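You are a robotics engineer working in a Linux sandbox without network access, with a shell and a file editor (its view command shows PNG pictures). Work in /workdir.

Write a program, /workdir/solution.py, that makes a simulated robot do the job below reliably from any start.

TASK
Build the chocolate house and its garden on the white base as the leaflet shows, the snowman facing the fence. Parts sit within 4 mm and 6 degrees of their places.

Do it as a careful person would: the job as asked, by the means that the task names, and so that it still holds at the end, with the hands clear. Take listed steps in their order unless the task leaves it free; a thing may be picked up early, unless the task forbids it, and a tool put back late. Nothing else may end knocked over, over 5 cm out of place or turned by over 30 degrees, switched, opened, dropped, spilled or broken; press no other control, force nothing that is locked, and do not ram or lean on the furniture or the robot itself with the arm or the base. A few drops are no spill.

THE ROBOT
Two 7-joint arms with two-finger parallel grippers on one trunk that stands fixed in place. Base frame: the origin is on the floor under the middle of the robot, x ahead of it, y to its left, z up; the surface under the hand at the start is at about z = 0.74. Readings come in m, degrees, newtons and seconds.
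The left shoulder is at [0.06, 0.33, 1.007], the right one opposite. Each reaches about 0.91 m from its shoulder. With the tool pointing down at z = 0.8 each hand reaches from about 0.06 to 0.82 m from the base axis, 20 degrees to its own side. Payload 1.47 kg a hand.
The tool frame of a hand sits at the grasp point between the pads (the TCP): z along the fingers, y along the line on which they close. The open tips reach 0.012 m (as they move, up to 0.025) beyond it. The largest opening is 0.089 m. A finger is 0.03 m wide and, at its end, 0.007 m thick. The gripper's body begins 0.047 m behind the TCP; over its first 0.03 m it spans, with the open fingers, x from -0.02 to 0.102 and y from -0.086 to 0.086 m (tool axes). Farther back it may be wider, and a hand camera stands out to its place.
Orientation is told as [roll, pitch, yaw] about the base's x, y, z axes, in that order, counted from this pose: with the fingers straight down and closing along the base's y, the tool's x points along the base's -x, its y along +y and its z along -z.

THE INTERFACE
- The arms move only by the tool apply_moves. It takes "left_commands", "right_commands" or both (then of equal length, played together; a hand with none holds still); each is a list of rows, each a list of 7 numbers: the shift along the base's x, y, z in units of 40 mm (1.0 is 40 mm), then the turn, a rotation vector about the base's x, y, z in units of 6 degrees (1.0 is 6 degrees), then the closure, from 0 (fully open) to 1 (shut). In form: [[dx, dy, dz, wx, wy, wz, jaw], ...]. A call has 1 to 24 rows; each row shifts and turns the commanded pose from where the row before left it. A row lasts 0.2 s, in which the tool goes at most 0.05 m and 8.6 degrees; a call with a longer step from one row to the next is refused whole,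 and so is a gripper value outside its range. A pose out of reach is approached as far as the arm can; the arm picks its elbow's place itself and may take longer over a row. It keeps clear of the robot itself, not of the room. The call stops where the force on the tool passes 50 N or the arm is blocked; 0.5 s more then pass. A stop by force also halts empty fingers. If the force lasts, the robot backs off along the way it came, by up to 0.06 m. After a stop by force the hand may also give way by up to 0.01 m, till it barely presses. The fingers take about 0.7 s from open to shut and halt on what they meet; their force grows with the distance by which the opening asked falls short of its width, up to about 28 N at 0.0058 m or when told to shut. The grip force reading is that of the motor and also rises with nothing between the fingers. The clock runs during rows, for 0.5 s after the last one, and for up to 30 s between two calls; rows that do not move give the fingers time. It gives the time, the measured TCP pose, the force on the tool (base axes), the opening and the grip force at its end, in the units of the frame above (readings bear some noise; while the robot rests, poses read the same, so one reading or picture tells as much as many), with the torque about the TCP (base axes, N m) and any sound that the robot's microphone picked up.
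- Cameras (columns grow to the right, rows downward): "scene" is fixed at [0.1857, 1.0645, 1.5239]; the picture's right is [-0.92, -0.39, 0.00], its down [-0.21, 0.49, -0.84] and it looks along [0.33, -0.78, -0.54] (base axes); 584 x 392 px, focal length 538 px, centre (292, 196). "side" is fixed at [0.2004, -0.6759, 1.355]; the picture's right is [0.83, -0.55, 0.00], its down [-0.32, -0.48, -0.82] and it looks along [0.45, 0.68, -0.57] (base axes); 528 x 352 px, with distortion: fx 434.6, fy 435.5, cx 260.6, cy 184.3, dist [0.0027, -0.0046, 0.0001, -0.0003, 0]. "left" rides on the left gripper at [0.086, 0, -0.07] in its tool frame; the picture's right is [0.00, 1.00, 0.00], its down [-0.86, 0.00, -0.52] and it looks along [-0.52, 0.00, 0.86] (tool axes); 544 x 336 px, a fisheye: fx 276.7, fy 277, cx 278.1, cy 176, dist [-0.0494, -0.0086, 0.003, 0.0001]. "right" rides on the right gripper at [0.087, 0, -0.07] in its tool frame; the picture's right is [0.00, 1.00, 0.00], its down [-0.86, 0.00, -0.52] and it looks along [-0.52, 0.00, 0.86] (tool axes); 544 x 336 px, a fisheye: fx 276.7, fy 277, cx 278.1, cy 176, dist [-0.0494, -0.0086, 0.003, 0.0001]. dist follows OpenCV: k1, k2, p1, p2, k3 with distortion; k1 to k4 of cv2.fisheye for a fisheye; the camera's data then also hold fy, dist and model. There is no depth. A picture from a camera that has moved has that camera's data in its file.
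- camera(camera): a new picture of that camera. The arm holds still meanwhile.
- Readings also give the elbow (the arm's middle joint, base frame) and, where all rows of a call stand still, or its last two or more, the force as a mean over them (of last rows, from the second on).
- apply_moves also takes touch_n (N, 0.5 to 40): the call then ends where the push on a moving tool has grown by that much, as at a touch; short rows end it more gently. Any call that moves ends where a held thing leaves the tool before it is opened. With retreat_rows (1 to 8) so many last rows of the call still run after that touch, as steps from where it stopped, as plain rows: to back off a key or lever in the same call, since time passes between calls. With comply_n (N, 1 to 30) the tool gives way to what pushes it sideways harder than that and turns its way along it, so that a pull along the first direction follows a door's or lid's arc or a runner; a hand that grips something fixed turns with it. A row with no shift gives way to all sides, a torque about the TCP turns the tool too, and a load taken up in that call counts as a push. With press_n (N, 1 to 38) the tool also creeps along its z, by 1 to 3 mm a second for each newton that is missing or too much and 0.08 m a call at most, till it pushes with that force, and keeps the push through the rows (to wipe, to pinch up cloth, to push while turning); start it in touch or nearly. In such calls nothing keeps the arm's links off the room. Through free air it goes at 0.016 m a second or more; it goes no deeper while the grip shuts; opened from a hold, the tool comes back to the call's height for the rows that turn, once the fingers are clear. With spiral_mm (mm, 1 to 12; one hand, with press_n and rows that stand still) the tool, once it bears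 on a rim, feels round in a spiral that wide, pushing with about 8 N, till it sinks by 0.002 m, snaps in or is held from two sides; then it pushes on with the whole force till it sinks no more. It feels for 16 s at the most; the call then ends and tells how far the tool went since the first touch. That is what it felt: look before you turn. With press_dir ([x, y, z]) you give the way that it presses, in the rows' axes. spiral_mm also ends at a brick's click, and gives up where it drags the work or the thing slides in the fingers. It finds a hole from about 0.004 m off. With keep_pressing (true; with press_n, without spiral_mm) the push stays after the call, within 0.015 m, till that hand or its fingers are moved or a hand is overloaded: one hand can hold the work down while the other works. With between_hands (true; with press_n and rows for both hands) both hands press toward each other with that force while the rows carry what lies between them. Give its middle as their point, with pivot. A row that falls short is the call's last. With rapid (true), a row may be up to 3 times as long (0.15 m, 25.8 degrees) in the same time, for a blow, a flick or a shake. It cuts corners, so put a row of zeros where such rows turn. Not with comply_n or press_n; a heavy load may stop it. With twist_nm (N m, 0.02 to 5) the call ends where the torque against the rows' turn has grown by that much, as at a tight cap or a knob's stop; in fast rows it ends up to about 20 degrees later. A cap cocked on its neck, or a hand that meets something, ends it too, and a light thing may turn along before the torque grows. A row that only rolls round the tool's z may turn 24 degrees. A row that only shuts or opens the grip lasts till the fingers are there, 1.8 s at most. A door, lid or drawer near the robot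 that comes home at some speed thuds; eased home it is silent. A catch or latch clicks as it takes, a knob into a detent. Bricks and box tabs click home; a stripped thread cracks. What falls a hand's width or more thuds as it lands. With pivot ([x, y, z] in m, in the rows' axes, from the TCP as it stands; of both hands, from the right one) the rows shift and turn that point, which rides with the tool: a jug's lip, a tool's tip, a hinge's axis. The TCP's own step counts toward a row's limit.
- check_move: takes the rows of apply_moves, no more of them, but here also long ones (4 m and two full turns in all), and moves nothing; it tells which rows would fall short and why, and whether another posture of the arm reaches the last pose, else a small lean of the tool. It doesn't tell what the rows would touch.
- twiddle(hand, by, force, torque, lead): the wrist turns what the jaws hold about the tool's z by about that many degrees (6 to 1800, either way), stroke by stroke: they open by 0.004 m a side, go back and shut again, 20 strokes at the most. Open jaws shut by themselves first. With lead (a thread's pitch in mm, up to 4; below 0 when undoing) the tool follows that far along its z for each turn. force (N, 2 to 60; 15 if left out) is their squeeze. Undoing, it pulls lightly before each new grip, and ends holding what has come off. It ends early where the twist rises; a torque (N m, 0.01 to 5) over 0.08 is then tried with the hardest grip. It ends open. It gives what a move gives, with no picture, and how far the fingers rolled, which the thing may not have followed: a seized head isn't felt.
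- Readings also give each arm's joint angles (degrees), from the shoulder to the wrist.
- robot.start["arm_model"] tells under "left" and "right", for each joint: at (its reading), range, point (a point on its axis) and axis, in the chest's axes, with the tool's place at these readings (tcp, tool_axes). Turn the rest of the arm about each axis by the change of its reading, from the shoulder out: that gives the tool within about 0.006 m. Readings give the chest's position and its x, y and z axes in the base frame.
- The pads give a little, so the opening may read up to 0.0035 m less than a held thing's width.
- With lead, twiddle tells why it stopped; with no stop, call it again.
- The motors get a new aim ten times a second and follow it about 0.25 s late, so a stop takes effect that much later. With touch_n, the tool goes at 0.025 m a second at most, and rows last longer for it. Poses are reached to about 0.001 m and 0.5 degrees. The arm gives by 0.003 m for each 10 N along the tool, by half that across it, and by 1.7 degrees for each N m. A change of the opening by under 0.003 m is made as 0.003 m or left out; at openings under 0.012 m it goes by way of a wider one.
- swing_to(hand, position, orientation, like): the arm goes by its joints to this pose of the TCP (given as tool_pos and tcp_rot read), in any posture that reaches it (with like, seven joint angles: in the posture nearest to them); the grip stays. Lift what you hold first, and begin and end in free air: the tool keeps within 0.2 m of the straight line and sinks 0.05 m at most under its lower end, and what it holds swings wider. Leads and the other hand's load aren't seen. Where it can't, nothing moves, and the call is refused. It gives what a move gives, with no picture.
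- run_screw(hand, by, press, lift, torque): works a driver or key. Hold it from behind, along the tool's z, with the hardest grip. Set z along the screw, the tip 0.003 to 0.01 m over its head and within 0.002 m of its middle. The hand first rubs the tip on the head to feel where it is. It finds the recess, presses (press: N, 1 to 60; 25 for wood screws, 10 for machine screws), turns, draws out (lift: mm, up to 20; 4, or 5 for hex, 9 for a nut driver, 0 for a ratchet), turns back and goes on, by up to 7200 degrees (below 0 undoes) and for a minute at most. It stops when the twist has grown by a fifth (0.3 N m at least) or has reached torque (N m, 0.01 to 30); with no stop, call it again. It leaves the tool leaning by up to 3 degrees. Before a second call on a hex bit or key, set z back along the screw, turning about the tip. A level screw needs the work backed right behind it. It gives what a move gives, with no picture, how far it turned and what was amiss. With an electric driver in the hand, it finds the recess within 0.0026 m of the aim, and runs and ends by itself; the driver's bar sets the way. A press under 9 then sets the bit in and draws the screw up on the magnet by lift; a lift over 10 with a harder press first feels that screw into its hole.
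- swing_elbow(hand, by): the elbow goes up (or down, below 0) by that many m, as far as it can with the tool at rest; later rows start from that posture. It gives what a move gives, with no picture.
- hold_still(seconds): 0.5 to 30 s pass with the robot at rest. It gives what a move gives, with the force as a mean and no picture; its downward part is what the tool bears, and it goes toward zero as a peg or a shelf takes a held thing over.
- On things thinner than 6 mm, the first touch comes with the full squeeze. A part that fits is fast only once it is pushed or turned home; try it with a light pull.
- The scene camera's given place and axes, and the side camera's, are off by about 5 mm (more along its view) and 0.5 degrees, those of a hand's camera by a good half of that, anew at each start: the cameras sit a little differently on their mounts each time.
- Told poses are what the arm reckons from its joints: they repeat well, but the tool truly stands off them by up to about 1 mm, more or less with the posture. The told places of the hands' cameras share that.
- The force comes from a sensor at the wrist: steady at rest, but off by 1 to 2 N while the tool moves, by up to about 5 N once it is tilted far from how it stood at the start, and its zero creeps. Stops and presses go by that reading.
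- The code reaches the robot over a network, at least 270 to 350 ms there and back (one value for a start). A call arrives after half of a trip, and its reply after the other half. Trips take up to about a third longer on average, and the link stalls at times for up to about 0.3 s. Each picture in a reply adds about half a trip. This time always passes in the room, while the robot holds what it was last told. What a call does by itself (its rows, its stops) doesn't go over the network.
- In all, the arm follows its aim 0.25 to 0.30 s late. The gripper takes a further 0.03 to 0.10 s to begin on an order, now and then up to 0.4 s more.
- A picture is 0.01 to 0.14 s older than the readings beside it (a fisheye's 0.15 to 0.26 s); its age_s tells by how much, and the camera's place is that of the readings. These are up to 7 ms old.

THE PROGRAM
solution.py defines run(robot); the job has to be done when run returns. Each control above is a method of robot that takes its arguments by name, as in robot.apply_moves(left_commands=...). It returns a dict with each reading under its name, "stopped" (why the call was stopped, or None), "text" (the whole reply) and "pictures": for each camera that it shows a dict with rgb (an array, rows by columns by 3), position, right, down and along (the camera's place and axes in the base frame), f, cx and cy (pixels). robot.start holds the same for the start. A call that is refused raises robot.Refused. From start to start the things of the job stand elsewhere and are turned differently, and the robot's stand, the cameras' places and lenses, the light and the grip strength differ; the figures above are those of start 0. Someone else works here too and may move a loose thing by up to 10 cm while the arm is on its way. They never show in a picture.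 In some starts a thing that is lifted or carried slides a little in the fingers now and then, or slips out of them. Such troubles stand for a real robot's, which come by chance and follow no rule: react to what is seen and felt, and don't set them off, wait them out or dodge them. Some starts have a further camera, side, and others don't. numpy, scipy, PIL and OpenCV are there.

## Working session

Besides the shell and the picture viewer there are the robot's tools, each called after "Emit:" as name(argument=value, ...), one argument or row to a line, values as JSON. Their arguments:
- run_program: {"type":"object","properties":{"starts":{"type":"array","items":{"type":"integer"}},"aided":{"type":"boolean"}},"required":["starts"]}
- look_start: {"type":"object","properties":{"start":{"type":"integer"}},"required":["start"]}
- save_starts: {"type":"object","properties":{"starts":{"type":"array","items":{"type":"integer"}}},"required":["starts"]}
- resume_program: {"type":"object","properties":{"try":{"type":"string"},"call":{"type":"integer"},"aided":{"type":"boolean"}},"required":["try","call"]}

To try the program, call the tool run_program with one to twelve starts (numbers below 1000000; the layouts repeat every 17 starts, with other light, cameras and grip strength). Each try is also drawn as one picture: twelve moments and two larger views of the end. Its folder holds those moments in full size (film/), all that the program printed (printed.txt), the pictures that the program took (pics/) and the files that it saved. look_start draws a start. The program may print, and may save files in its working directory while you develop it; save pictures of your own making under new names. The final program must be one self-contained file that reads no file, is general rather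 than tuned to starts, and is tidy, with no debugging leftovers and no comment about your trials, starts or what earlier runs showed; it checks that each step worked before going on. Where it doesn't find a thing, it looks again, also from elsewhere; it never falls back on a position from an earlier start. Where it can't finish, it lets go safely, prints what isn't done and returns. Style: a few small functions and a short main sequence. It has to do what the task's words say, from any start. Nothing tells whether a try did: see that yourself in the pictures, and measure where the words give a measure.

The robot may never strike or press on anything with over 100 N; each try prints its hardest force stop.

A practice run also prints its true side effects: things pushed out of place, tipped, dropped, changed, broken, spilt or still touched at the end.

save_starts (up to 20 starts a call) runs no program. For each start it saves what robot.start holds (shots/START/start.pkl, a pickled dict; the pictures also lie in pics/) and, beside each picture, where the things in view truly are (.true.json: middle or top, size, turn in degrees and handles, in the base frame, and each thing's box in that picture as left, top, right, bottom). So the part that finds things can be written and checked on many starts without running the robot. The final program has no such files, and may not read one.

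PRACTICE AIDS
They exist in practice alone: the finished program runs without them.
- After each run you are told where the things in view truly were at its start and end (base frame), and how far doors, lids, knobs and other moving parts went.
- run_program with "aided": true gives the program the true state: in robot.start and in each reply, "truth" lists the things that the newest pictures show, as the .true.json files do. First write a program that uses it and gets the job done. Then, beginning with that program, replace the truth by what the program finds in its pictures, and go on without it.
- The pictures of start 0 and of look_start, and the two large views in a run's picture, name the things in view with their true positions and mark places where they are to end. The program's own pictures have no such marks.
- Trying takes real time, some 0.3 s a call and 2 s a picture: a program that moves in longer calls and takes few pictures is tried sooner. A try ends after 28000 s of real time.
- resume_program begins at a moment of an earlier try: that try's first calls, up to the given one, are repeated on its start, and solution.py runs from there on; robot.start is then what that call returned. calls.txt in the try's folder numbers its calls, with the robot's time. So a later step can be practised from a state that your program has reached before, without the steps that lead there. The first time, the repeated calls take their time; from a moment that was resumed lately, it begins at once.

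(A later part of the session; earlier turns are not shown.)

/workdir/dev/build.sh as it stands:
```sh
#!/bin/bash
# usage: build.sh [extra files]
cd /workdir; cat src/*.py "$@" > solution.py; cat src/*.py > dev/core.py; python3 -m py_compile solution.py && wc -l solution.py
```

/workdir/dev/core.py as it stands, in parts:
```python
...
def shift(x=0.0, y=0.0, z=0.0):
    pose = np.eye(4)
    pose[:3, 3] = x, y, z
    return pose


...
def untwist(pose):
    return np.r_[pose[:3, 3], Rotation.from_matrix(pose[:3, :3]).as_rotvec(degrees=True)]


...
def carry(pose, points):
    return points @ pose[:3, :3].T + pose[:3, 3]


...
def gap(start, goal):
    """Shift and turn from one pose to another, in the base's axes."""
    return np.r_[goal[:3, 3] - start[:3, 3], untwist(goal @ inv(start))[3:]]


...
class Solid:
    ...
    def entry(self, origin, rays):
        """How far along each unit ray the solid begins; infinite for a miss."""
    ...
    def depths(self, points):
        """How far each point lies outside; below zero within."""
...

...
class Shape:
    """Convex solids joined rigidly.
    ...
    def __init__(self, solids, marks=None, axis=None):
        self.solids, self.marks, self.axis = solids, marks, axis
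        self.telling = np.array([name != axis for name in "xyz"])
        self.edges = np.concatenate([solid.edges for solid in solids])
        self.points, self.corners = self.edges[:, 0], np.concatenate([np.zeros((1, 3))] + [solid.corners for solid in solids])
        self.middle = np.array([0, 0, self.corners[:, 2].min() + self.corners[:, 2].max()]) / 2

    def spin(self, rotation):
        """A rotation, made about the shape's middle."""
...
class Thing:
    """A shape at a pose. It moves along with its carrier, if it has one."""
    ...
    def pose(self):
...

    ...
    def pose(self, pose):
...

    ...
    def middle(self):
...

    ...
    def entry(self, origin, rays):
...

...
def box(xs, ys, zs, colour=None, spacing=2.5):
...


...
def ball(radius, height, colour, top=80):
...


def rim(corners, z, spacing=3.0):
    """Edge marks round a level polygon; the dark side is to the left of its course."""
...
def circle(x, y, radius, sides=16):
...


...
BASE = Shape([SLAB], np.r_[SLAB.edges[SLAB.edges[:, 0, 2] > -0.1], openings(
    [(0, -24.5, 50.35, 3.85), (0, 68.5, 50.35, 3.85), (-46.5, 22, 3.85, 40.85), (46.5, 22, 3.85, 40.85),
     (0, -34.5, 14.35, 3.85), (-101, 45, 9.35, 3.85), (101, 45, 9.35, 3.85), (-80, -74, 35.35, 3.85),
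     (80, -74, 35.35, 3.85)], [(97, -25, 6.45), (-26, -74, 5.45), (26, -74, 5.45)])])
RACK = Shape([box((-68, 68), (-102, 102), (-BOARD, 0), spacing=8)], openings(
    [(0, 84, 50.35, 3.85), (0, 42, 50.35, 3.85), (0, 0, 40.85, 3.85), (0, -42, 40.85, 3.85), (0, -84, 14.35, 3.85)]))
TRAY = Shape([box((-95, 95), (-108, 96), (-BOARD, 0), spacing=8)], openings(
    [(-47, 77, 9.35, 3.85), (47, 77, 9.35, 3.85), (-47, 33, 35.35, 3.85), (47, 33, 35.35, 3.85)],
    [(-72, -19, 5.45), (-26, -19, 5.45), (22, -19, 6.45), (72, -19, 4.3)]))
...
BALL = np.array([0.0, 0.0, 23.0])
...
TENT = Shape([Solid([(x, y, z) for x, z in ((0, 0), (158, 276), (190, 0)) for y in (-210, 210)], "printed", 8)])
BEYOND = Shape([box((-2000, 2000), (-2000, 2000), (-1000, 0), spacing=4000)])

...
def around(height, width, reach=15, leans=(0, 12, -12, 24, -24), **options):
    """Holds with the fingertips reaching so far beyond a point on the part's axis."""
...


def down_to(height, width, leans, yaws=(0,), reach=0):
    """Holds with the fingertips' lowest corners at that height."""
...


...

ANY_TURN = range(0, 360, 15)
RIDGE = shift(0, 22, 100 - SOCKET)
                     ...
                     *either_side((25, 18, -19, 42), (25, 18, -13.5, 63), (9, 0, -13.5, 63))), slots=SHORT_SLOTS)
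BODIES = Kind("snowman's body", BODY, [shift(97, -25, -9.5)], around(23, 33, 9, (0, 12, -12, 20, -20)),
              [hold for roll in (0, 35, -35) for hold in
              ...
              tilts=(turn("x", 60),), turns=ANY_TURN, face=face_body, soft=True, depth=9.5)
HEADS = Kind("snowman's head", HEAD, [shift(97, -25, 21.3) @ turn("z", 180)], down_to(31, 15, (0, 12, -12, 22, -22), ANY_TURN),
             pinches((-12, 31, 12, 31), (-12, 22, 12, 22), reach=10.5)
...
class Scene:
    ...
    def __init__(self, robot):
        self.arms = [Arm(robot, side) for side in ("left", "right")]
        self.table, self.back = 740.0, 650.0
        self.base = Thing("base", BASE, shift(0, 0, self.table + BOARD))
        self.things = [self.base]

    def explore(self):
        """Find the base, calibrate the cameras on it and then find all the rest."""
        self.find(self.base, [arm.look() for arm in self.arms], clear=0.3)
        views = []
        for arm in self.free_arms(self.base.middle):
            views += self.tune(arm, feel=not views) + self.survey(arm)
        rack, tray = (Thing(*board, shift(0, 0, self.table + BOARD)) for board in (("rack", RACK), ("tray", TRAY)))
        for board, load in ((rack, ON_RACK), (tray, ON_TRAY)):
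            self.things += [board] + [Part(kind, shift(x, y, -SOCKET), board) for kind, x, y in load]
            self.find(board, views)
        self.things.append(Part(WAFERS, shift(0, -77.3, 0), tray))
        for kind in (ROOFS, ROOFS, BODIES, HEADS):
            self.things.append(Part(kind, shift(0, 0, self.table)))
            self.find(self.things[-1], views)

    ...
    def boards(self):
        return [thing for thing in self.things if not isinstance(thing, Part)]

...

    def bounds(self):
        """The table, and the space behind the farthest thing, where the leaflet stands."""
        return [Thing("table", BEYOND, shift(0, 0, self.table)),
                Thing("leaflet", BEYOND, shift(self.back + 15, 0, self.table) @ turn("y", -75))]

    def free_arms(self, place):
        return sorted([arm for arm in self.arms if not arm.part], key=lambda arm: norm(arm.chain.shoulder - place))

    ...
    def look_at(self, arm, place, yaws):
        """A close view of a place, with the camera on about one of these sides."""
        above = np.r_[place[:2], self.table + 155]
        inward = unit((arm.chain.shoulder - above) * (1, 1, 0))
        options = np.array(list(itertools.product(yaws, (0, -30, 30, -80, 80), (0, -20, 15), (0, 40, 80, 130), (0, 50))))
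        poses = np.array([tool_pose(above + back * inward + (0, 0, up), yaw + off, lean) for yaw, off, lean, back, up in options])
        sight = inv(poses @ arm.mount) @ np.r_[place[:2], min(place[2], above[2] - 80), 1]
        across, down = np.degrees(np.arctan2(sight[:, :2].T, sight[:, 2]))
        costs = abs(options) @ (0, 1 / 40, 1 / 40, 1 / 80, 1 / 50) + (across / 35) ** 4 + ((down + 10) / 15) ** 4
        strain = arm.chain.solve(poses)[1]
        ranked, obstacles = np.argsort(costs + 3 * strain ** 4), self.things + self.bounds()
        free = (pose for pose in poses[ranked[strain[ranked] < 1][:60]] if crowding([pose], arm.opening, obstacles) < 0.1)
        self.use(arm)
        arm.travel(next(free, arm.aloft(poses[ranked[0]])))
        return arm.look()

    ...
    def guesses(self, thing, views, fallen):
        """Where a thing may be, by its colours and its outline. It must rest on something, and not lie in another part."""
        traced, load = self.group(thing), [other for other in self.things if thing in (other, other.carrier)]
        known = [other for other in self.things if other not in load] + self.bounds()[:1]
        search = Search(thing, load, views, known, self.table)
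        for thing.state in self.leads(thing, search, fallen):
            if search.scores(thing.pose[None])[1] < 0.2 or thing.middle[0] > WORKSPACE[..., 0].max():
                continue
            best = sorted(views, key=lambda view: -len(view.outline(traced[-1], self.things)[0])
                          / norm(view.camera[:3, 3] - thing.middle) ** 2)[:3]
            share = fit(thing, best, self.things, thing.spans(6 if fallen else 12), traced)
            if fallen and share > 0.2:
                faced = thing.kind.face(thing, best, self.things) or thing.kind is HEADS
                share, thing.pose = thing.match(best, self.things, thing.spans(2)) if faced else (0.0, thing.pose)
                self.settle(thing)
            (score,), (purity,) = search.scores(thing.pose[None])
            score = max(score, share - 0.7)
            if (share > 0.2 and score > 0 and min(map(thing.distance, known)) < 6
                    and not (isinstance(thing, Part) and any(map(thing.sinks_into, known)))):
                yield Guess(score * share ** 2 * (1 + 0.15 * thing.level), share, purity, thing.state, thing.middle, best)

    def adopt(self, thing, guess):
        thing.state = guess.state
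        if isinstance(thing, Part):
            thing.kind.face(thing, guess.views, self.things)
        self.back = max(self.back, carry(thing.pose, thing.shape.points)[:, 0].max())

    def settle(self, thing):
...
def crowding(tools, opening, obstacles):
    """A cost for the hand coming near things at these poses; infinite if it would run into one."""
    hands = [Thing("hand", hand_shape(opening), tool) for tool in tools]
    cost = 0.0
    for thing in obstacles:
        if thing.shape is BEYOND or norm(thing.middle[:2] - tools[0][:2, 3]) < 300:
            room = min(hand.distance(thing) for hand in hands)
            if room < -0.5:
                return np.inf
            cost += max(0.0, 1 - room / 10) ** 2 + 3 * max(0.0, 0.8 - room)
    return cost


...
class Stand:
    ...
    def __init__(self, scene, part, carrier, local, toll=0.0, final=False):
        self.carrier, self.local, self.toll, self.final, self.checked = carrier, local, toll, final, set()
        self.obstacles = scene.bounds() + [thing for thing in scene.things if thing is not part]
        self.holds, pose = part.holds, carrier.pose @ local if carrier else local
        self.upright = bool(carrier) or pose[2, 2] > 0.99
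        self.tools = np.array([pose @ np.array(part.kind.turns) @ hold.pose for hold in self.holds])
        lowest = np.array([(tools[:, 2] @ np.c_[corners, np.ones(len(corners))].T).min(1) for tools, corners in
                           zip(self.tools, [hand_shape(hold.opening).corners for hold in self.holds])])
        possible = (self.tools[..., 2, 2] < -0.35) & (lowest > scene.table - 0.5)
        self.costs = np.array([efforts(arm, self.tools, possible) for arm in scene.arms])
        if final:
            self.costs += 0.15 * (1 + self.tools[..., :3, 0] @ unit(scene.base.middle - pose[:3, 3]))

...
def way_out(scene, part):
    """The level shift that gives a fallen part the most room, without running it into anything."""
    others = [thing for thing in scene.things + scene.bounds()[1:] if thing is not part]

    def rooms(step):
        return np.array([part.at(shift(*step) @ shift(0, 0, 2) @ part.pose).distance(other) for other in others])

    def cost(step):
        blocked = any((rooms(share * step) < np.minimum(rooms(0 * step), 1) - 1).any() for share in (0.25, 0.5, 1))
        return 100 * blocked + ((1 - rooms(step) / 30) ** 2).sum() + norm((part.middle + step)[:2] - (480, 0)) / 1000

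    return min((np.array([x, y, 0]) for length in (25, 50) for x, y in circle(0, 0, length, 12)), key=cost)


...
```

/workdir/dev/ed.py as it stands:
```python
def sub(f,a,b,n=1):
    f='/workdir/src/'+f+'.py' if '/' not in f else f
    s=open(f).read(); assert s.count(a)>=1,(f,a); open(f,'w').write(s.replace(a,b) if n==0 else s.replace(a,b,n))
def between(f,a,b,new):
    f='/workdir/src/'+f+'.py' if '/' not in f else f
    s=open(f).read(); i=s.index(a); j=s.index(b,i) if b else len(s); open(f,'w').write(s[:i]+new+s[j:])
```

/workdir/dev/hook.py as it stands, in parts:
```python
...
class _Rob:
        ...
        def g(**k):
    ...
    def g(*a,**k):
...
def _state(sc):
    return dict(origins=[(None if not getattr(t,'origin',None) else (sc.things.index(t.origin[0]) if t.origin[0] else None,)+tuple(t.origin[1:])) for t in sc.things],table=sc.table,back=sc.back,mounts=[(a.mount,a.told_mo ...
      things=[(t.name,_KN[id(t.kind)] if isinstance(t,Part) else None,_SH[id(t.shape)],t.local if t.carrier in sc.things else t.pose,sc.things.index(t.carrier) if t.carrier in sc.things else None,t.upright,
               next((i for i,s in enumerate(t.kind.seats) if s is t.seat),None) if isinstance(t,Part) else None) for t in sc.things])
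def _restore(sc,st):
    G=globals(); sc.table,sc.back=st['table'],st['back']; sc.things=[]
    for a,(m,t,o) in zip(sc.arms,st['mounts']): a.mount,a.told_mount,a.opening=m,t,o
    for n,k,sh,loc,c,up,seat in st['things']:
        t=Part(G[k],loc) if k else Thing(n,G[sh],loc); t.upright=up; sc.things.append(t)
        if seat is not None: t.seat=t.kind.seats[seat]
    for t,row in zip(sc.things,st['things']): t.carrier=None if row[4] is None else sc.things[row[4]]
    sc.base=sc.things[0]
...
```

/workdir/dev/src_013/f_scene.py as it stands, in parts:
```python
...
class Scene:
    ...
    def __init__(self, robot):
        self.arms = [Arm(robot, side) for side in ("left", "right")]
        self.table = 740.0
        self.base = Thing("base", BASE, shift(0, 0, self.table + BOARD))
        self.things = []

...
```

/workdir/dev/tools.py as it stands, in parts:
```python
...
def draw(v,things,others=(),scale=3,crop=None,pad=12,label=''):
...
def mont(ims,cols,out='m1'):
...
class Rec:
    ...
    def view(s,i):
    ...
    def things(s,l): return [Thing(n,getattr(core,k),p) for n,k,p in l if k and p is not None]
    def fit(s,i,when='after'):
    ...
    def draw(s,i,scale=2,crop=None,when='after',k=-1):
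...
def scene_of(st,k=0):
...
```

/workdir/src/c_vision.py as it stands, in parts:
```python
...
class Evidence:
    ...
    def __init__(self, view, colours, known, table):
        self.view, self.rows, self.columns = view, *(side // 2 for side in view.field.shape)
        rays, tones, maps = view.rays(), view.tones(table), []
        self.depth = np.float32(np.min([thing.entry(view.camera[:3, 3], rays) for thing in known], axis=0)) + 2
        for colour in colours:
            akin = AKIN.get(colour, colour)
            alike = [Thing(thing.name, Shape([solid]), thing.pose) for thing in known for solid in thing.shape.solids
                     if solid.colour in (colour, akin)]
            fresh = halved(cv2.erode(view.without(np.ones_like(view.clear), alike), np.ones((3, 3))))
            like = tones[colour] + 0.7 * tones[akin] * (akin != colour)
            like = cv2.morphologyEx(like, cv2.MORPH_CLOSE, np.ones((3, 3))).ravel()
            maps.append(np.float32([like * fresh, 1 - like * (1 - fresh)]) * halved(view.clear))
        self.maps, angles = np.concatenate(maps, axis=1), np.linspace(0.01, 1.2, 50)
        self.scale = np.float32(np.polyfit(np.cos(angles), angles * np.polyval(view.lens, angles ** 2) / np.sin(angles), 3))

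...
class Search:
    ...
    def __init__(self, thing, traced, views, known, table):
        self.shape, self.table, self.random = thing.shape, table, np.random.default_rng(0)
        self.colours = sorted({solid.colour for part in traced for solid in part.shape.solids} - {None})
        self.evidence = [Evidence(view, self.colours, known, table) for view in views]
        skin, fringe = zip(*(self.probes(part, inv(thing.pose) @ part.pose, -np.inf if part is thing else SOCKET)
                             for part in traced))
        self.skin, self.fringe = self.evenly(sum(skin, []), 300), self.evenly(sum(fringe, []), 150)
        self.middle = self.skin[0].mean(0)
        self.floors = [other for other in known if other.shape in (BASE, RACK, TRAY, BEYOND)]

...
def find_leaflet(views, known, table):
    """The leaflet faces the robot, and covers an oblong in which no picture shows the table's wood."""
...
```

```bash
cd /workdir; cat > dev/e1.py <<'E'
from ed import *
sub('a_geometry','''        self.middle = np.array([0, 0, self.corners[:, 2].min() + self.corners[:, 2].max()]) / 2
''','''        self.middle = np.array([0, 0, self.corners[:, 2].min() + self.corners[:, 2].max()]) / 2
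        self.reach = norm(self.corners, axis=1).max()
''')
sub('b_kit','BEYOND = Shape([box((-2000, 2000), (-2000, 2000), (-1000, 0), spacing=4000)])','''TABLE = Shape([box((-2000, 2000), (-2000, 2000), (-1000, 0), spacing=4000)])
BOARDS = BASE, RACK, TRAY''')
sub('c_vision','in (BASE, RACK, TRAY, BEYOND)]','in (*BOARDS, TABLE)]')
sub('c_vision','''        self.depth = np.float32(np.min([thing.entry(view.camera[:3, 3], rays) for thing in known], axis=0)) + 2
''','''        depths = np.float32([thing.entry(view.camera[:3, 3], rays) for thing in known])
        self.depth, printed = depths.min(0) + 2, np.array([thing.shape is TENT for thing in known])[depths.argmin(0)]
''')
sub('c_vision','''np.ones((3, 3))))
''','''np.ones((3, 3)))) * ~printed
''')
sub('f_scene','self.table, self.back = 740.0, 650.0','self.table = 740.0')
sub('f_scene','''        rack, tray = (''','''        self.things.append(find_leaflet(views, self.obstacles(), self.table))
        rack, tray = (''')
sub('f_scene','if not isinstance(thing, Part)]','if thing.shape in BOARDS]')
between('f_scene','    def bounds(self):','    def free_arms','''    def obstacles(self, *but):
        """The table and the things on it, but for some."""
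        return [Thing("table", TABLE, shift(0, 0, self.table))] + [thing for thing in self.things if thing not in but]

''')
sub('f_scene','self.things + self.bounds()\n','self.obstacles()\n')
sub('f_scene','known = [other for other in self.things if other not in load] + self.bounds()[:1]','known = self.obstacles(*load)')
sub('f_scene','''        self.back = max(self.back, carry(thing.pose, thing.shape.points)[:, 0].max())
''','')
sub('f_scene','(0, -20, 15), (0, 40, 80, 130), (0, 50))','(0, -20, 15, -35), (0, 40, 80, 130, 190), (0, 50))')
sub('g_plan','if thing.shape is BEYOND or norm(thing.middle[:2] - tools[0][:2, 3]) < 300:','if norm((thing.pose - tools[0])[:2, 3]) < thing.shape.reach + 220:')
sub('g_plan','self.obstacles = scene.bounds() + [thing for thing in scene.things if thing is not part]','self.obstacles = scene.obstacles(part)')
sub('g_plan','[thing for thing in scene.things + scene.bounds()[1:] if thing is not part]','[thing for thing in scene.things if thing is not part]')
sub('g_plan','obstacles = scene.bounds() + [thing for thing in scene.things if thing is not part]','obstacles = scene.obstacles(part)')
sub('e_parts','around(23, 33, 9, (0, 12, -12, 20, -20)),','around(23, 33, 9, (0, 12, -12, 20, -20)) + around(23, 33, 9, FAR_LEANS, effort=1),')
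sub('e_parts','down_to(31, 15, (0, 12, -12, 22, -22), ANY_TURN),','down_to(31, 15, (0, 12, -12, 22, -22), ANY_TURN) + down_to(31, 15, FAR_LEANS, ANY_TURN, 16),')
sub('e_parts','ANY_TURN = range(0, 360, 15)','ANY_TURN, FAR_LEANS = range(0, 360, 15), (-34, -60)')
sub('/workdir/dev/hook.py','back=sc.back,','')
sub('/workdir/dev/hook.py',"sc.table,sc.back=st['table'],st['back']","sc.table=st['table']")
sub('/workdir/dev/tools.py',"sc.table,sc.back=st['table'],st['back']","sc.table=st['table']")
E
dev/py dev/e1.py; dev/build.sh; grep -n "BEYOND\|bounds\|\.back" src/*.py; cat > dev/t_init.py <<'E'
from tools import *
# replay the first finds of recorded runs and compare with the state that the run went on with
for r in sys.argv[1:]:
    R=Rec(r); F=[f for f in R.F if 'find' in f]; out=[]; t0=time.time()
    ref=scene_of(sorted(R.d['states'].items())[0][1][1]) if R.d['states'] else None
    leaf=None; done=set()
    for f in F:
        sc=scene_of(f['state']); th=sc.things[f['find']]
        if f['find'] in done or len(done)>6: continue
        done.add(f['find']); vs=[R.view(i) for i in f['views']]
        if f['find'] and not any(t.shape is TENT for t in sc.things):
            leaf=leaf or find_leaflet(vs,sc.obstacles(*sc.things[1:]),sc.table); sc.things.append(leaf)
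        G=sorted(sc.guesses(th,vs,False),key=lambda g:-g.merit)
        if not G: out.append(th.name[-4:]+' NONE'); continue
        sc.adopt(th,G[0]); g=G[0]
        e=min((gap(o.pose,th.pose) for o in ref.things if o.name==th.name),key=lambda e:norm(e[:3])) if ref else np.zeros(6)
        out.append('%s m%.1f s%.2f p%.2f'%(th.name[-4:],g.merit,g.share,g.purity)+(' D%.0f/%.0f'%(norm(e[:3]),e[5]) if norm(e[:3])>3 else ''))
    print(r[9:],'%.0fs'%(time.time()-t0),' | '.join(out),flush=True)
E
(dev/py dev/t_init.py 019_start{17..24} 022_start{35,36} > /tmp/a 2>&1 & dev/py dev/t_init.py 022_start{25..34} > /tmp/b 2>&1; wait); cat /tmp/a /tmp/b
```

```text
1770 solution.py
Still running in the background as job /tmp/bash_jobs.1000/e6a4309549b6 (pid 11112).
```

```bash
cd /workdir; for s in 25 26 27 28 29 31 32 33 34 35 36; do echo "== $s: $(head -c 700 runs/022_start$s/printed.txt)"; done; cat dev/lg
```

```text
== 25: ableL1 ableL1 wallL1 wallL1 doorL1 roofL1 roofR1 aferR1 treeR1 treeR1 bodyR1 headR1 tickR1 tickR1 enceR1 enceR1 o
calls 557 pics 137 sim 1227 real 2032 cpu 92
== 26: ableL1 ableL1 wallL1 wallL1 doorR1 roofL1 roofR1 aferR1 treeR3 treeR1 bodyR1 <928 approach: snowman's head lost> o o <1057 check_hold: snowman's head lost> o ^headR1 headL1 o tickR1 tickR4 enceR1 enceR1 o
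calls 719 pics 175 sim 1616 real 2559 cpu 143
== 27: o o ableL1 ableL1 wallL1 wallL1 doorL1 <588 line: roof lost> o roofL1 o roofL1 aferL1 treeR1 treeR1 bodyL1 headR1 tickR1 tickR1 enceR1 enceR3 o
calls 648 pics 158 sim 1392 real 2295 cpu 119
== 28: o ableL1 ableL1 wallL1 wallL3 <523 place: door lost> o doorL1 o roofL1 roofR1 aferR1 treeR1 treeR1 bodyR1 headR1 tickR1 <1179 line: candy stick lost> o o enceR1 enceR1 o
calls 665 pics 159 sim 1409 real 2299 cpu 113
== 29: o ableL1 ableL1 wallL1 wallL1 doorL3 roofR1 <685 approach: roof lost> o o roofL1 o aferL1 treeR1 treeR1 bodyR1 headR1 tickL1 tickL1 enceL1 enceR1 o
calls 657 pics 163 sim 1486 real 2380 cpu 118
== 31: ableL1 ableL1 wallL1 wallL1 doorL1 <518 place: roof lost> o roofL1 o roofR1 aferR1 treeR1 treeR1 <1019 set_in: snowman's body would not go in> ^bodyR1 <1049 place: snowman's body lost> o <1207 line: snowman's body lost> o <1279 pick: snowman's body wasn't caught> <1335 check_hold: snowman's body lost> o o ^bodyL1 bodyL1 o headR1 tickR1 tickR1 enceR1 enceR1 o
calls 885 pics 216 sim 1918 real 2972 cpu 197
== 32: o o ableL1 ableL3 wallL1 wallL1 doorL1 roofL1 roofL1 aferR1 treeR1 treeR4 bodyR1 headR1 tickL1 tickR1 enceR1 enceR1 o
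calls 632 pics 160 sim 1381 real 2299 cpu 111
== 33: ableL1 ableL1 wallL1 wallL1 doorL1 roofL1 roofL1 aferR1 treeR4 treeR1 bodyL1 headL1 tickR1 tickR1 enceR1 enceR1 o
calls 572 pics 142 sim 1239 real 2088 cpu 94
== 34: ableL1 ableL1 wallL1 wallL1 doorL1 roofR1 roofL1 aferL1 treeL1 treeR1 bodyR1 headR1 tickR1 tickR1 enceR3 enceR1 o
calls 574 pics 141 sim 1247 real 2081 cpu 98
== 35: ableL1 ableL1 wallL3 wallL1 doorL1 <550 approach: roof lost> o o ^roofL1 roofL1 o roofL1 aferR1 treeR1 treeR3 bodyL1 headR1 tickL1 tickR1 enceR1 enceR1 o
calls 671 pics 164 sim 1515 real 2452 cpu 127
== 36: <34 calibrate: base lost> ableL1 ableL1 wallL1 wallL1 doorL1 roofL1 roofR1 aferL1 treeL1 treeR1 bodyR1 headR1 tickR1 tickR1 enceR1 enceL1 o
calls 576 pics 144 sim 1285 real 2082 cpu 99
#!/bin/bash
# lg run from to [fits]
f=/workdir/runs/$1/log.txt
awk -v a=$2 -v b=$3 '$1>=a && $1<=b' $f | { if [ -z "$4" ]; then grep -v "fit#"; else cat; fi; } | sed -e 's/  */ /g' -e 's/\[ /[/g' -e 's/ \]/]/g' -e 's/the commanded pose.*//' -e 's/stopped in //' | cut -c1-${W:-150}
```

```bash
cd /workdir; cat /tmp/bash_jobs.1000/e6a4309549b6/stdout | cut -c1-220; dev/lg 022_start31 930 1030 | head -70
```

```text
1770 solution.py
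17 75s base m0.3 s0.57 p0.76 | rack m0.6 s0.62 p0.70 | tray m1.2 s0.52 p0.80 | roof m3.2 s0.68 p0.87 | roof m1.1 s0.58 p0.80 D8/179 | body m0.7 s0.81 p0.53 | head m0.3 s0.66 p0.46
18 71s base m0.2 s0.38 p0.81 | rack m0.6 s0.73 p0.66 | tray m1.8 s0.73 p0.79 | roof m3.1 s0.65 p0.81 D7/-0 | roof m2.9 s0.74 p0.82 | body m0.3 s0.66 p0.39 | head m0.3 s0.65 p0.56
19 67s base m0.2 s0.41 p0.79 | rack m0.2 s0.48 p0.62 | tray m2.4 s0.71 p0.81 | roof m3.4 s0.65 p0.83 D7/-1 | roof NONE | body m0.9 s0.54 p0.60 D5/1 | head m0.5 s0.41 p0.53
20 65s base m0.4 s0.60 p0.76 | rack m1.2 s0.82 p0.74 | tray m0.9 s0.50 p0.76 | roof m3.6 s0.82 p0.77 D3/0 | roof m1.3 s0.60 p0.71 D4/0 | body m1.0 s0.91 p0.56 | head m0.3 s0.68 p0.47
21 65s base m0.3 s0.54 p0.74 | rack m2.6 s0.87 p0.82 | tray m1.1 s0.61 p0.71 | roof m2.2 s0.62 p0.85 D4/0 | roof m2.4 s0.62 p0.87 D4/0 | body m0.5 s0.85 p0.48 | head m0.2 s0.77 p0.44
22 61s base m0.4 s0.63 p0.75 | rack m0.3 s0.77 p0.54 | tray m2.2 s0.84 p0.78 | roof m5.1 s0.86 p0.85 | roof m1.8 s0.66 p0.73 | body m0.5 s0.47 p0.52 D4/56 | head m0.8 s0.74 p0.59
23 64s base m0.3 s0.52 p0.77 D5/0 | rack m0.7 s0.68 p0.72 | tray m0.4 s0.38 p0.72 D5/0 | roof m3.0 s0.65 p0.85 D3/-0 | roof m1.4 s0.55 p0.80 | body m0.4 s0.66 p0.49 | head m0.4 s0.67 p0.49
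24 68s base m0.3 s0.49 p0.79 D92/0 | rack m1.1 s0.64 p0.74 | tray m2.3 s0.82 p0.79 | roof m4.6 s0.97 p0.79 | roof m2.2 s0.81 p0.77 | body m0.6 s0.53 p0.49 | head m0.7 s0.79 p0.54
35 66s base m0.5 s0.55 p0.84 D7/1 | rack m0.5 s0.66 p0.63 | tray m1.2 s0.61 p0.79 | roof m1.5 s0.50 p0.75 D5/-0 | roof m1.2 s0.59 p0.76 D9/180 | body m1.2 s0.73 p0.50 | head m0.2 s0.55 p0.55
36 69s base m0.2 s0.55 p0.69 D57/-0 | rack m0.2 s0.62 p0.56 D9/-0 | tray m0.4 s0.45 p0.64 D9/0 | roof m1.4 s0.61 p0.78 D13/-0 | roof m0.1 s0.49 p0.50 D635/-0 | body m0.2 s0.49 p0.43 | head m0.2 s0.39 p0.45 D7/-4
25 74s base m0.4 s0.65 p0.73 D8/0 | rack m0.8 s0.58 p0.69 | tray m1.1 s0.63 p0.75 D5/0 | roof m3.3 s0.70 p0.85 D4/0 | roof m1.6 s0.53 p0.83 D5/0 | body m0.5 s0.82 p0.47 | head m0.6 s0.75 p0.50
26 71s base m1.0 s0.87 p0.78 | rack m1.1 s0.77 p0.74 | tray m0.7 s0.53 p0.70 | roof m3.5 s0.69 p0.79 | roof m1.7 s0.55 p0.79 D3/180 | body m0.4 s0.67 p0.48 | head m0.3 s0.69 p0.44
27 67s base m0.9 s0.77 p0.78 | rack m0.7 s0.60 p0.68 | tray m1.4 s0.64 p0.77 | roof m3.8 s0.74 p0.81 | roof m1.6 s0.66 p0.77 D5/-0 | body m0.1 s0.49 p0.39 D5/7 | head m0.2 s0.54 p0.44
28 68s base m0.4 s0.76 p0.72 | rack m1.1 s0.78 p0.71 | tray m1.7 s0.75 p0.77 | roof m6.1 s0.89 p0.90 D3/-0 | roof m4.2 s0.74 p0.89 | body m0.2 s0.49 p0.46 | head m0.2 s0.55 p0.44
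29 62s base m0.2 s0.42 p0.76 D5/-1 | rack m1.5 s0.91 p0.77 | tray m0.6 s0.49 p0.66 D5/-0 | roof m3.1 s0.85 p0.76 | roof m3.1 s0.85 p0.76 | body m0.4 s0.68 p0.49 | head m0.1 s0.68 p0.41
30 66s base m0.7 s0.85 p0.76 | rack m0.8 s0.65 p0.74 | tray m1.3 s0.61 p0.76 D6/-0 | roof m2.0 s0.63 p0.80 D6/-0 | roof m1.4 s0.55 p0.82 | body NONE | head m0.0 s0.46 p0.56 D74/-5
31 61s base m0.7 s0.76 p0.76 D4/0 | rack m0.6 s0.64 p0.65 | tray m2.3 s0.76 p0.85 | roof m2.0 s0.62 p0.78 D3/-0 | roof m1.7 s0.62 p0.81 D6/-0 | body m0.0 s0.56 p0.38 D3/-3 | head m0.4 s0.60 p0.48
32 61s base m0.4 s0.59 p0.81 D6/0 | rack m0.4 s0.52 p0.67 D4/4 | tray m1.3 s0.71 p0.78 | roof m3.6 s0.74 p0.81 | roof m3.5 s0.80 p0.81 | body m0.1 s0.68 p0.37 | head m1.0 s0.67 p0.49 D4/4
33 66s base m0.3 s0.52 p0.80 D5/1 | rack m1.0 s0.74 p0.70 | tray m1.3 s0.66 p0.80 | roof m3.1 s0.63 p0.82 | roof m1.9 s0.60 p0.85 | body m2.0 s0.71 p0.58 | head m0.7 s0.59 p0.54
34 66s base m0.4 s0.68 p0.72 D4/-1 | rack m0.3 s0.50 p0.67 | tray m1.1 s0.51 p0.79 D4/-0 | roof m2.8 s0.68 p0.84 D4/-0 | roof m1.9 s0.72 p0.80 D7/0 | body m1.1 s0.91 p0.59 | head m0.7 s0.75 p0.54
932 call 438 apply_moves {'touch_n': 4} row 18 (right hand): TOUCH
932 truth-held None w 33.5 sq 1.9
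932 lowered False [-0.67 0.03 8.5 -0.1 0.26 -0.11] [-0.1 -1.1 -0.1]
934 truth-held None w 33.5 sq 1.6
937 truth-held None w 33.5 sq 1.4
940 aimed [-0.46 2.79 31.07 0.24 -0.01 -0.08]
945 truth-held None w 33.5 sq 1.9
945 lowered False [-0.23 2.1 7.31 0.2 -0.02 -0.08] [-0.5 -1.1 1.]
948 truth-held None w 33.5 sq 1.3
951 truth-held None w 33.5 sq 1.3
953 aimed [-0.36 -0.25 31.39 -0.48 0.11 -0.04]
958 call 452 apply_moves {'touch_n': 4} row 19 (right hand): TOUCH
958 truth-held None w 33.5 sq 0.7
958 lowered False [-0.51 0.35 8.74 -0.47 0.07 -0.04] [0.2 -1. 0.5]
961 truth-held None w 33.5 sq 1.4
963 aimed [0.68 0.5 32.01 0.2 -0.02 0.45]
968 call 457 apply_moves {'touch_n': 4} row 19 (right hand): TOUCH
968 truth-held None w 33.5 sq 1.0
968 lowered False [0.94 -0.12 8.72 0.18 0.03 0.41] [0. -0.8 0.1]
971 truth-held None w 33.5 sq 0.6
974 truth-held None w 33.5 sq 0.8
976 aimed [0.05 -0.85 32.17 -0.2 -0.27 -0.02]
981 call 464 apply_moves {'touch_n': 4} row 20 (right hand): TOUCH
981 truth-held None w 33.5 sq 1.1
981 lowered False [-0.68 0.11 8.96 -0.15 -0.25 -0.03] [-0.4 -1.1 0.4]
984 truth-held None w 33.5 sq 0.9
987 truth-held None w 33.5 sq 1.1
989 aimed [0.2 -2.28 31.95 0.2 0.03 0.02]
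994 call 471 apply_moves {'touch_n': 4} row 18 (right hand): TOUCH
994 truth-held None w 33.5 sq 1.1
994 lowered False [0.04 -2.16 8.89 0.17 0.05 0.] [-0.1 -0.9 0.3]
997 truth-held None w 33.5 sq 0.8
999 truth-held None w 33.5 sq 0.9
1002 aimed [0.06 0.64 32.52 0.21 -0.06 -0.]
1006 call 478 apply_moves {'touch_n': 4} row 18 (right hand): TOUCH
1006 truth-held None w 33.5 sq 1.5
1006 lowered False [-0.11 0.9 9.01 0.17 0.03 0.01] [-0.6 -1.2 0.1]
1009 truth-held None w 33.5 sq 0.7
1012 aimed [0.55 -0.93 31.77 0.2 -0.1 0.01]
1016 call 483 apply_moves {'touch_n': 4} row 18 (right hand): TOUCH
1016 truth-held None w 33.5 sq 1.7
1016 lowered False [-0.24 -0.64 8.85 0.15 0.03 0.02] [-0.5 -1.2 0.6]
1019 TROUBLE in set_in the snowman's body would not go in
1019 plan snowman's body right cost 3.43 hold 0 rest table held 3.1s
```

```bash
cd /workdir; dev/lg 022_start31 885 932 f | head -50; dev/lg 022_start31 1019 1060 f | head -40
```

```text
888 fit#294 snowman's body 1 v [100] share 0.80 [0.27 0.11 0. 0. 0. 0.]
888 fit#295 snowman's body 1 v [100] share 0.80 [0.01 0. 0.04 0. 0. 0.]
900 fit#296 snowman's body 1 v [101] share 0.86 [0.15 1.01 0. 0. 0. 0.]
900 fit#297 snowman's body 1 v [101] share 0.86 [-0.04 0.21 -0.36 0. 0. 0.]
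900 fit#298 snowman's body 1 v [101, 100] share 0.67 [0.08 -1.22 0. 0. 0. 0.]
900 fit#299 snowman's body 1 v [101, 100] share 0.74 [0.01 0.09 0.61 0. 0. 0.]
900 approach True truth None
906 grips True 34.4 mm 1.9 N
911 fit#300 snowman's body 1 v [103] share 0.60 [-0. 0. 0.78 0. -0. -0.]
911 fit#301 snowman's body 1 v [103] share 0.16 [-0. 0. -7.39 0. -0. -0.]
911 fit#302 pads 1 v [103] share 0.63 [0. 0.17 -0. -0.01 0. -0.]
911 truth-held None w 34.4 sq 1.6
911 plan snowman's body right cost 0.52 hold 0 final held 0.3s
919 fit#303 snowman's body 1 v [104] share 0.73 [-0. -0. -2.07 0. 0. -0.]
919 fit#304 snowman's body 1 v [104] share 0.76 [0. -0. 7.94 0. 0. -0.]
919 fit#305 pads 1 v [104] share 0.74 [0. 0.08 -0. -0.01 0. 0.]
919 truth-held None w 34.1 sq 1.6
919 fit#306 base 1 v [104] share 0.89 [-0.3 0.04 0. 0. 0. 0.03]
919 fit#307 base 1 v [104] share 0.89 [-0.03 0. -0.04 0. 0. 0.]
925 fit#308 snowman's body 1 v [105] share 0.57 [0. 0. 1.44 -0. -0. -0.]
925 fit#309 snowman's body 1 v [105] share 0.23 [0. -0. 3.59 -0. -0. -0.]
925 fit#310 pads 1 v [105] share 0.62 [-0. -0.13 -0. 0.01 0. -0.]
925 truth-held None w 34.1 sq 1.6
925 fit#311 base 1 v [105] share 0.79 [-0.22 -0.2 0. 0. 0. 0.01]
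925 fit#312 base 1 v [105] share 0.79 [0.13 0.01 0.15 0. 0. -0.01]
927 aimed [-0.2 0.09 31.84 -0.09 0.29 -0.18]
932 call 438 apply_moves {'touch_n': 4} row 18 (right hand): TOUCH
932 fit#313 snowman's body 1 v [106] share 0.55 [0. 0. 0.51 -0. 0. -0.]
932 fit#314 snowman's body 1 v [106] share 0.31 [0. 0. -2.89 -0. 0. -0.]
932 fit#315 pads 1 v [106] share 0.63 [-0. 0.05 0. -0. -0. -0.]
932 truth-held None w 33.5 sq 1.9
932 lowered False [-0.67 0.03 8.5 -0.1 0.26 -0.11] [-0.1 -1.1 -0.1]
1019 TROUBLE in set_in the snowman's body would not go in
1019 plan snowman's body right cost 3.43 hold 0 rest table held 3.1s
1031 fit#397 snowman's body 1 v [126] share 0.51 [-0. 0. -0. 0. -0. 0.]
1031 fit#398 snowman's body 1 v [126] share 0.58 [-0. 0. 9.98 0. -0. 0.]
1031 fit#399 pads 1 v [126] share 0.57 [0. -0.07 -0. 0. -0. -0.]
1031 truth-held None w 33.5 sq 1.3
1037 fit#400 snowman's body 1 v [127] share 0.52 [-0. -0. -0.35 0. 0. -0.]
1037 fit#401 snowman's body 1 v [127] share 0.56 [-0. -0. 9.63 0. 0. -0.]
1037 fit#402 pads 1 v [127] share 0.61 [-0. -0.13 -0. -0. -0. 0.]
1037 truth-held None w 33.5 sq 1.2
1039 aimed [-0.28 -0.51 31.99 0.07 -0.02 0.07]
1045 fit#403 snowman's body 1 v [128] share 0.67 [0. 0. 1.15 -0. 0. 0.]
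1045 fit#404 snowman's body 1 v [128] share 0.40 [0. 0. -1.41 -0. 0. 0.]
1045 fit#405 pads 1 v [128] share 0.67 [0. -0. 0. 0. 0. -0.]
1045 truth-held None w 33.5 sq 1.1
1045 lowered True [0.55 -0.23 0.52 0.06 -0.05 0.08] [0.1 -0.8 0.7]
1045 set [0.55 -0.23 0.52 0.06 -0.05 0.08]
1049 fit#406 snowman's body 1 v [129] share 0.05 [2.86 2.17 0. 0. 0. 0.]
1049 TROUBLE in place the snowman's body is not where it was
1049 look round [343.31 -21.39 759.88]
```

```bash
cd /workdir; cat > dev/t_a.py <<'E'
from tools import *
r=Rec('022_start31')
mont([r.draw(i,3,(400,330),k=k) for i,k in ((295,0),(297,0),(299,0),(299,1),(302,0),(305,0),(310,0),(315,0))],4)
E
dev/py dev/t_a.py
```

```text
(no output)
```

View /workdir/v/m1.png

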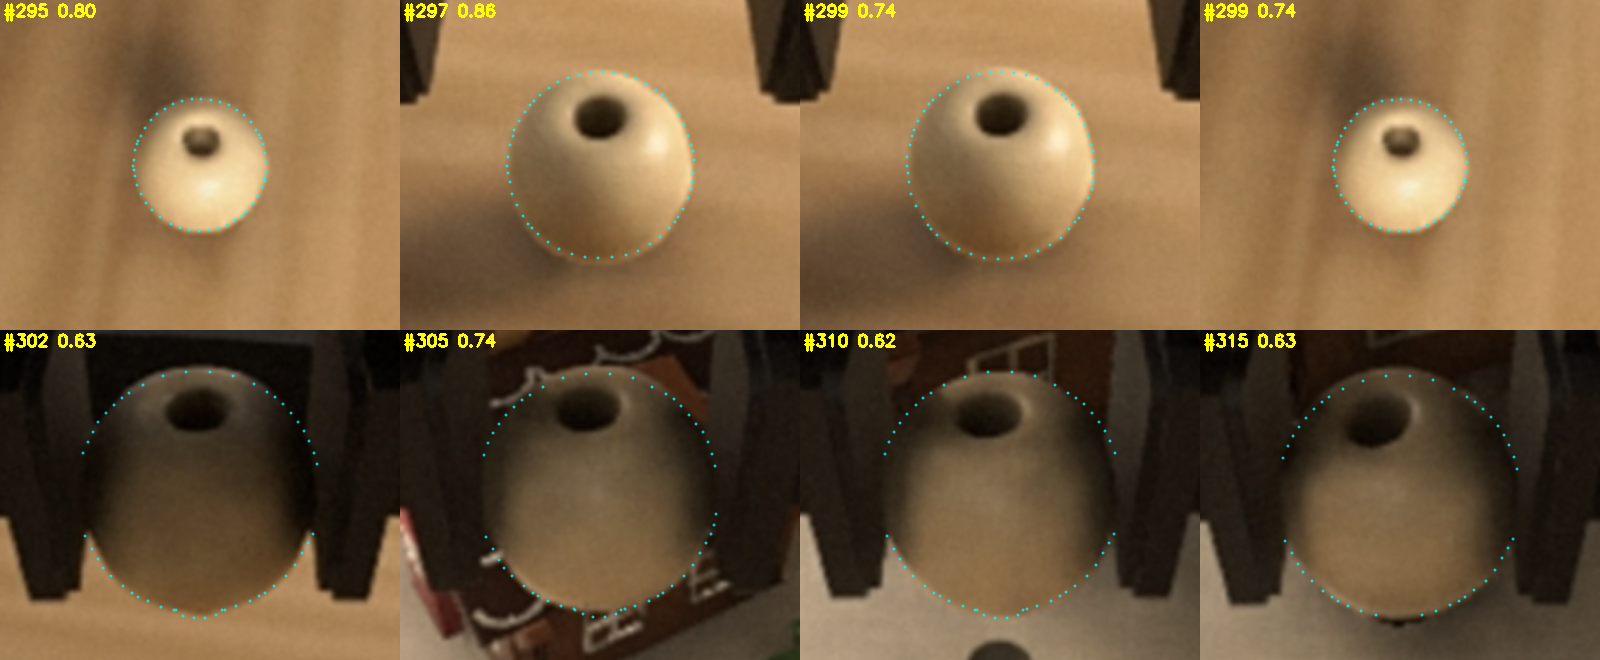

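```bash
cd /workdir; cat > dev/t_a.py <<'E'
from tools import *
HOLE=Shape([ball(17.7,0,None,66)],rim(circle(0,0,4.2),15.7,1.5))
ims=[]
for run in ['019_start%d'%s for s in range(17,25)]+['022_start%d'%s for s in range(25,37)]:
    r=Rec(run); out=[]
    I=[i for i,f in enumerate(r.F) if f['after'] and f['after'][0][0]=="snowman's body" and tuple(f['spans'])==(0, 0.5, 0, 0.2, 0, 0.2)][:5]
    for i in I:
        t,v,o,_,_=r.fit(i); h=Thing('h',HOLE,t[0].pose@shift(*BALL)); p=h.pose
        s=fit(h,v,[],(0,0,0,8,8,0)); e=untwist(inv(v[0].hand.pose)@h.pose@inv(p)@v[0].hand.pose)
        out.append('%.2f %4.1f %4.1f w%.1f'%(s,e[3],e[4],v[0].r['width']))
        if i==I[min(2,len(I)-1)]: ims.append(draw(v[0],[h],[],3,(200,160),label=run[9:]))
    print(run[9:],' | '.join(out))
mont(ims,7)
E
dev/py dev/t_a.py
```

```text
17 0.56  0.0 -2.2 w33.6 | 0.56  0.1 -0.9 w34.0 | 0.62  0.3 -4.0 w34.0 | 0.56 -0.1 -0.4 w33.6
18 0.56  1.6 -3.2 w33.8 | 0.56  1.6 -1.2 w33.8 | 0.50  1.6 -2.8 w33.8 | 0.56  0.2 -1.6 w33.4
19 0.69  1.0 -2.0 w34.0 | 0.62  0.9 -0.3 w34.0 | 0.69  0.2 -3.0 w34.0 | 0.62  0.2 -0.9 w34.0
20 0.81 -0.1 -2.0 w33.7 | 0.50  0.5 -0.2 w33.7 | 0.75  0.3 -2.6 w33.7 | 0.56 -0.2 -0.6 w33.7
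21 0.56  0.2 -2.7 w33.2 | 0.75  0.3 -1.4 w33.2 | 1.00  0.3 -6.1 w33.2 | 0.94  0.2 -1.8 w33.2
22 0.50  0.6 -2.7 w34.0 | 0.62  0.4 -1.4 w34.0 | 0.94 -0.2 -4.9 w34.0 | 0.62 -0.4 -1.0 w34.0
23 0.69 -0.7 -2.2 w34.4 | 0.62 -0.1 -0.7 w34.4 | 0.75 -0.3 -4.4 w34.4 | 0.62 -0.1 -0.8 w34.0
24 0.69  0.2 -0.9 w33.9 | 0.62 -3.6  1.3 w33.9 | 1.00 -3.5 -4.3 w33.9 | 0.56 -1.5  0.4 w33.9
25 0.75 -0.0 -2.9 w33.3 | 0.62  0.0 -1.5 w33.3 | 0.56  0.0 -2.8 w33.3 | 0.56  0.5 -1.3 w33.3
26 0.56  0.5 -1.7 w33.2 | 0.94  0.1 -1.8 w33.2 | 1.00 -0.1 -6.6 w33.2 | 0.88 -0.1 -1.9 w33.2
27 0.62 -0.0 -2.6 w33.6 | 0.94 -0.1 -1.4 w33.6 | 1.00 -0.1 -6.2 w33.6 | 1.00 -0.0 -2.4 w33.6
28 0.69  0.1 -1.8 w34.0 | 1.00  0.3 -3.9 w34.0 | 0.75  0.2 -4.1 w34.0 | 0.88 -0.8 -2.7 w34.0
29 0.88  0.1 -2.2 w34.0 | 0.56  0.1 -0.3 w34.0 | 0.69 -0.7 -3.4 w34.0 | 0.62 -0.3 -0.5 w34.0
30 0.75  0.5 -1.8 w33.4 | 0.81 -0.5 -0.3 w33.4 | 1.00 -0.4 -5.9 w33.4 | 0.94 -0.2 -1.5 w33.4
31 0.81  0.1 -2.5 w34.4 | 0.62  4.3 -0.9 w34.1 | 0.94  4.3 -5.3 w34.1 | 0.44 12.6 -3.5 w33.5 | 0.62  9.4 -9.9 w33.5
32 0.75  0.5 -1.5 w33.7 | 0.94 -0.6 -4.4 w33.7 | 0.94 -1.7 -2.8 w33.7 | 0.75 -2.5  1.2 w33.7
33 0.75  0.7 -2.7 w33.9 | 0.75  0.3 -2.9 w33.9 | 0.88 -0.2 -4.5 w33.9 | 0.81 -0.1 -2.2 w33.9
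34 0.69  0.5 -2.3 w34.0 | 0.81  2.1 -3.5 w34.0 | 0.88  1.1 -3.3 w34.0 | 1.00  0.1 -2.6 w34.0
35 0.69  0.2 -2.5 w33.6 | 0.56  0.1 -1.3 w33.6 | 0.62  0.5 -5.2 w33.6 | 0.56  0.2 -1.8 w33.6
36 0.56  0.6 -3.0 w33.9 | 0.62  0.4 -1.7 w33.9 | 0.69  0.6 -2.2 w33.9 | 0.81 -0.6 -1.7 w33.9
```

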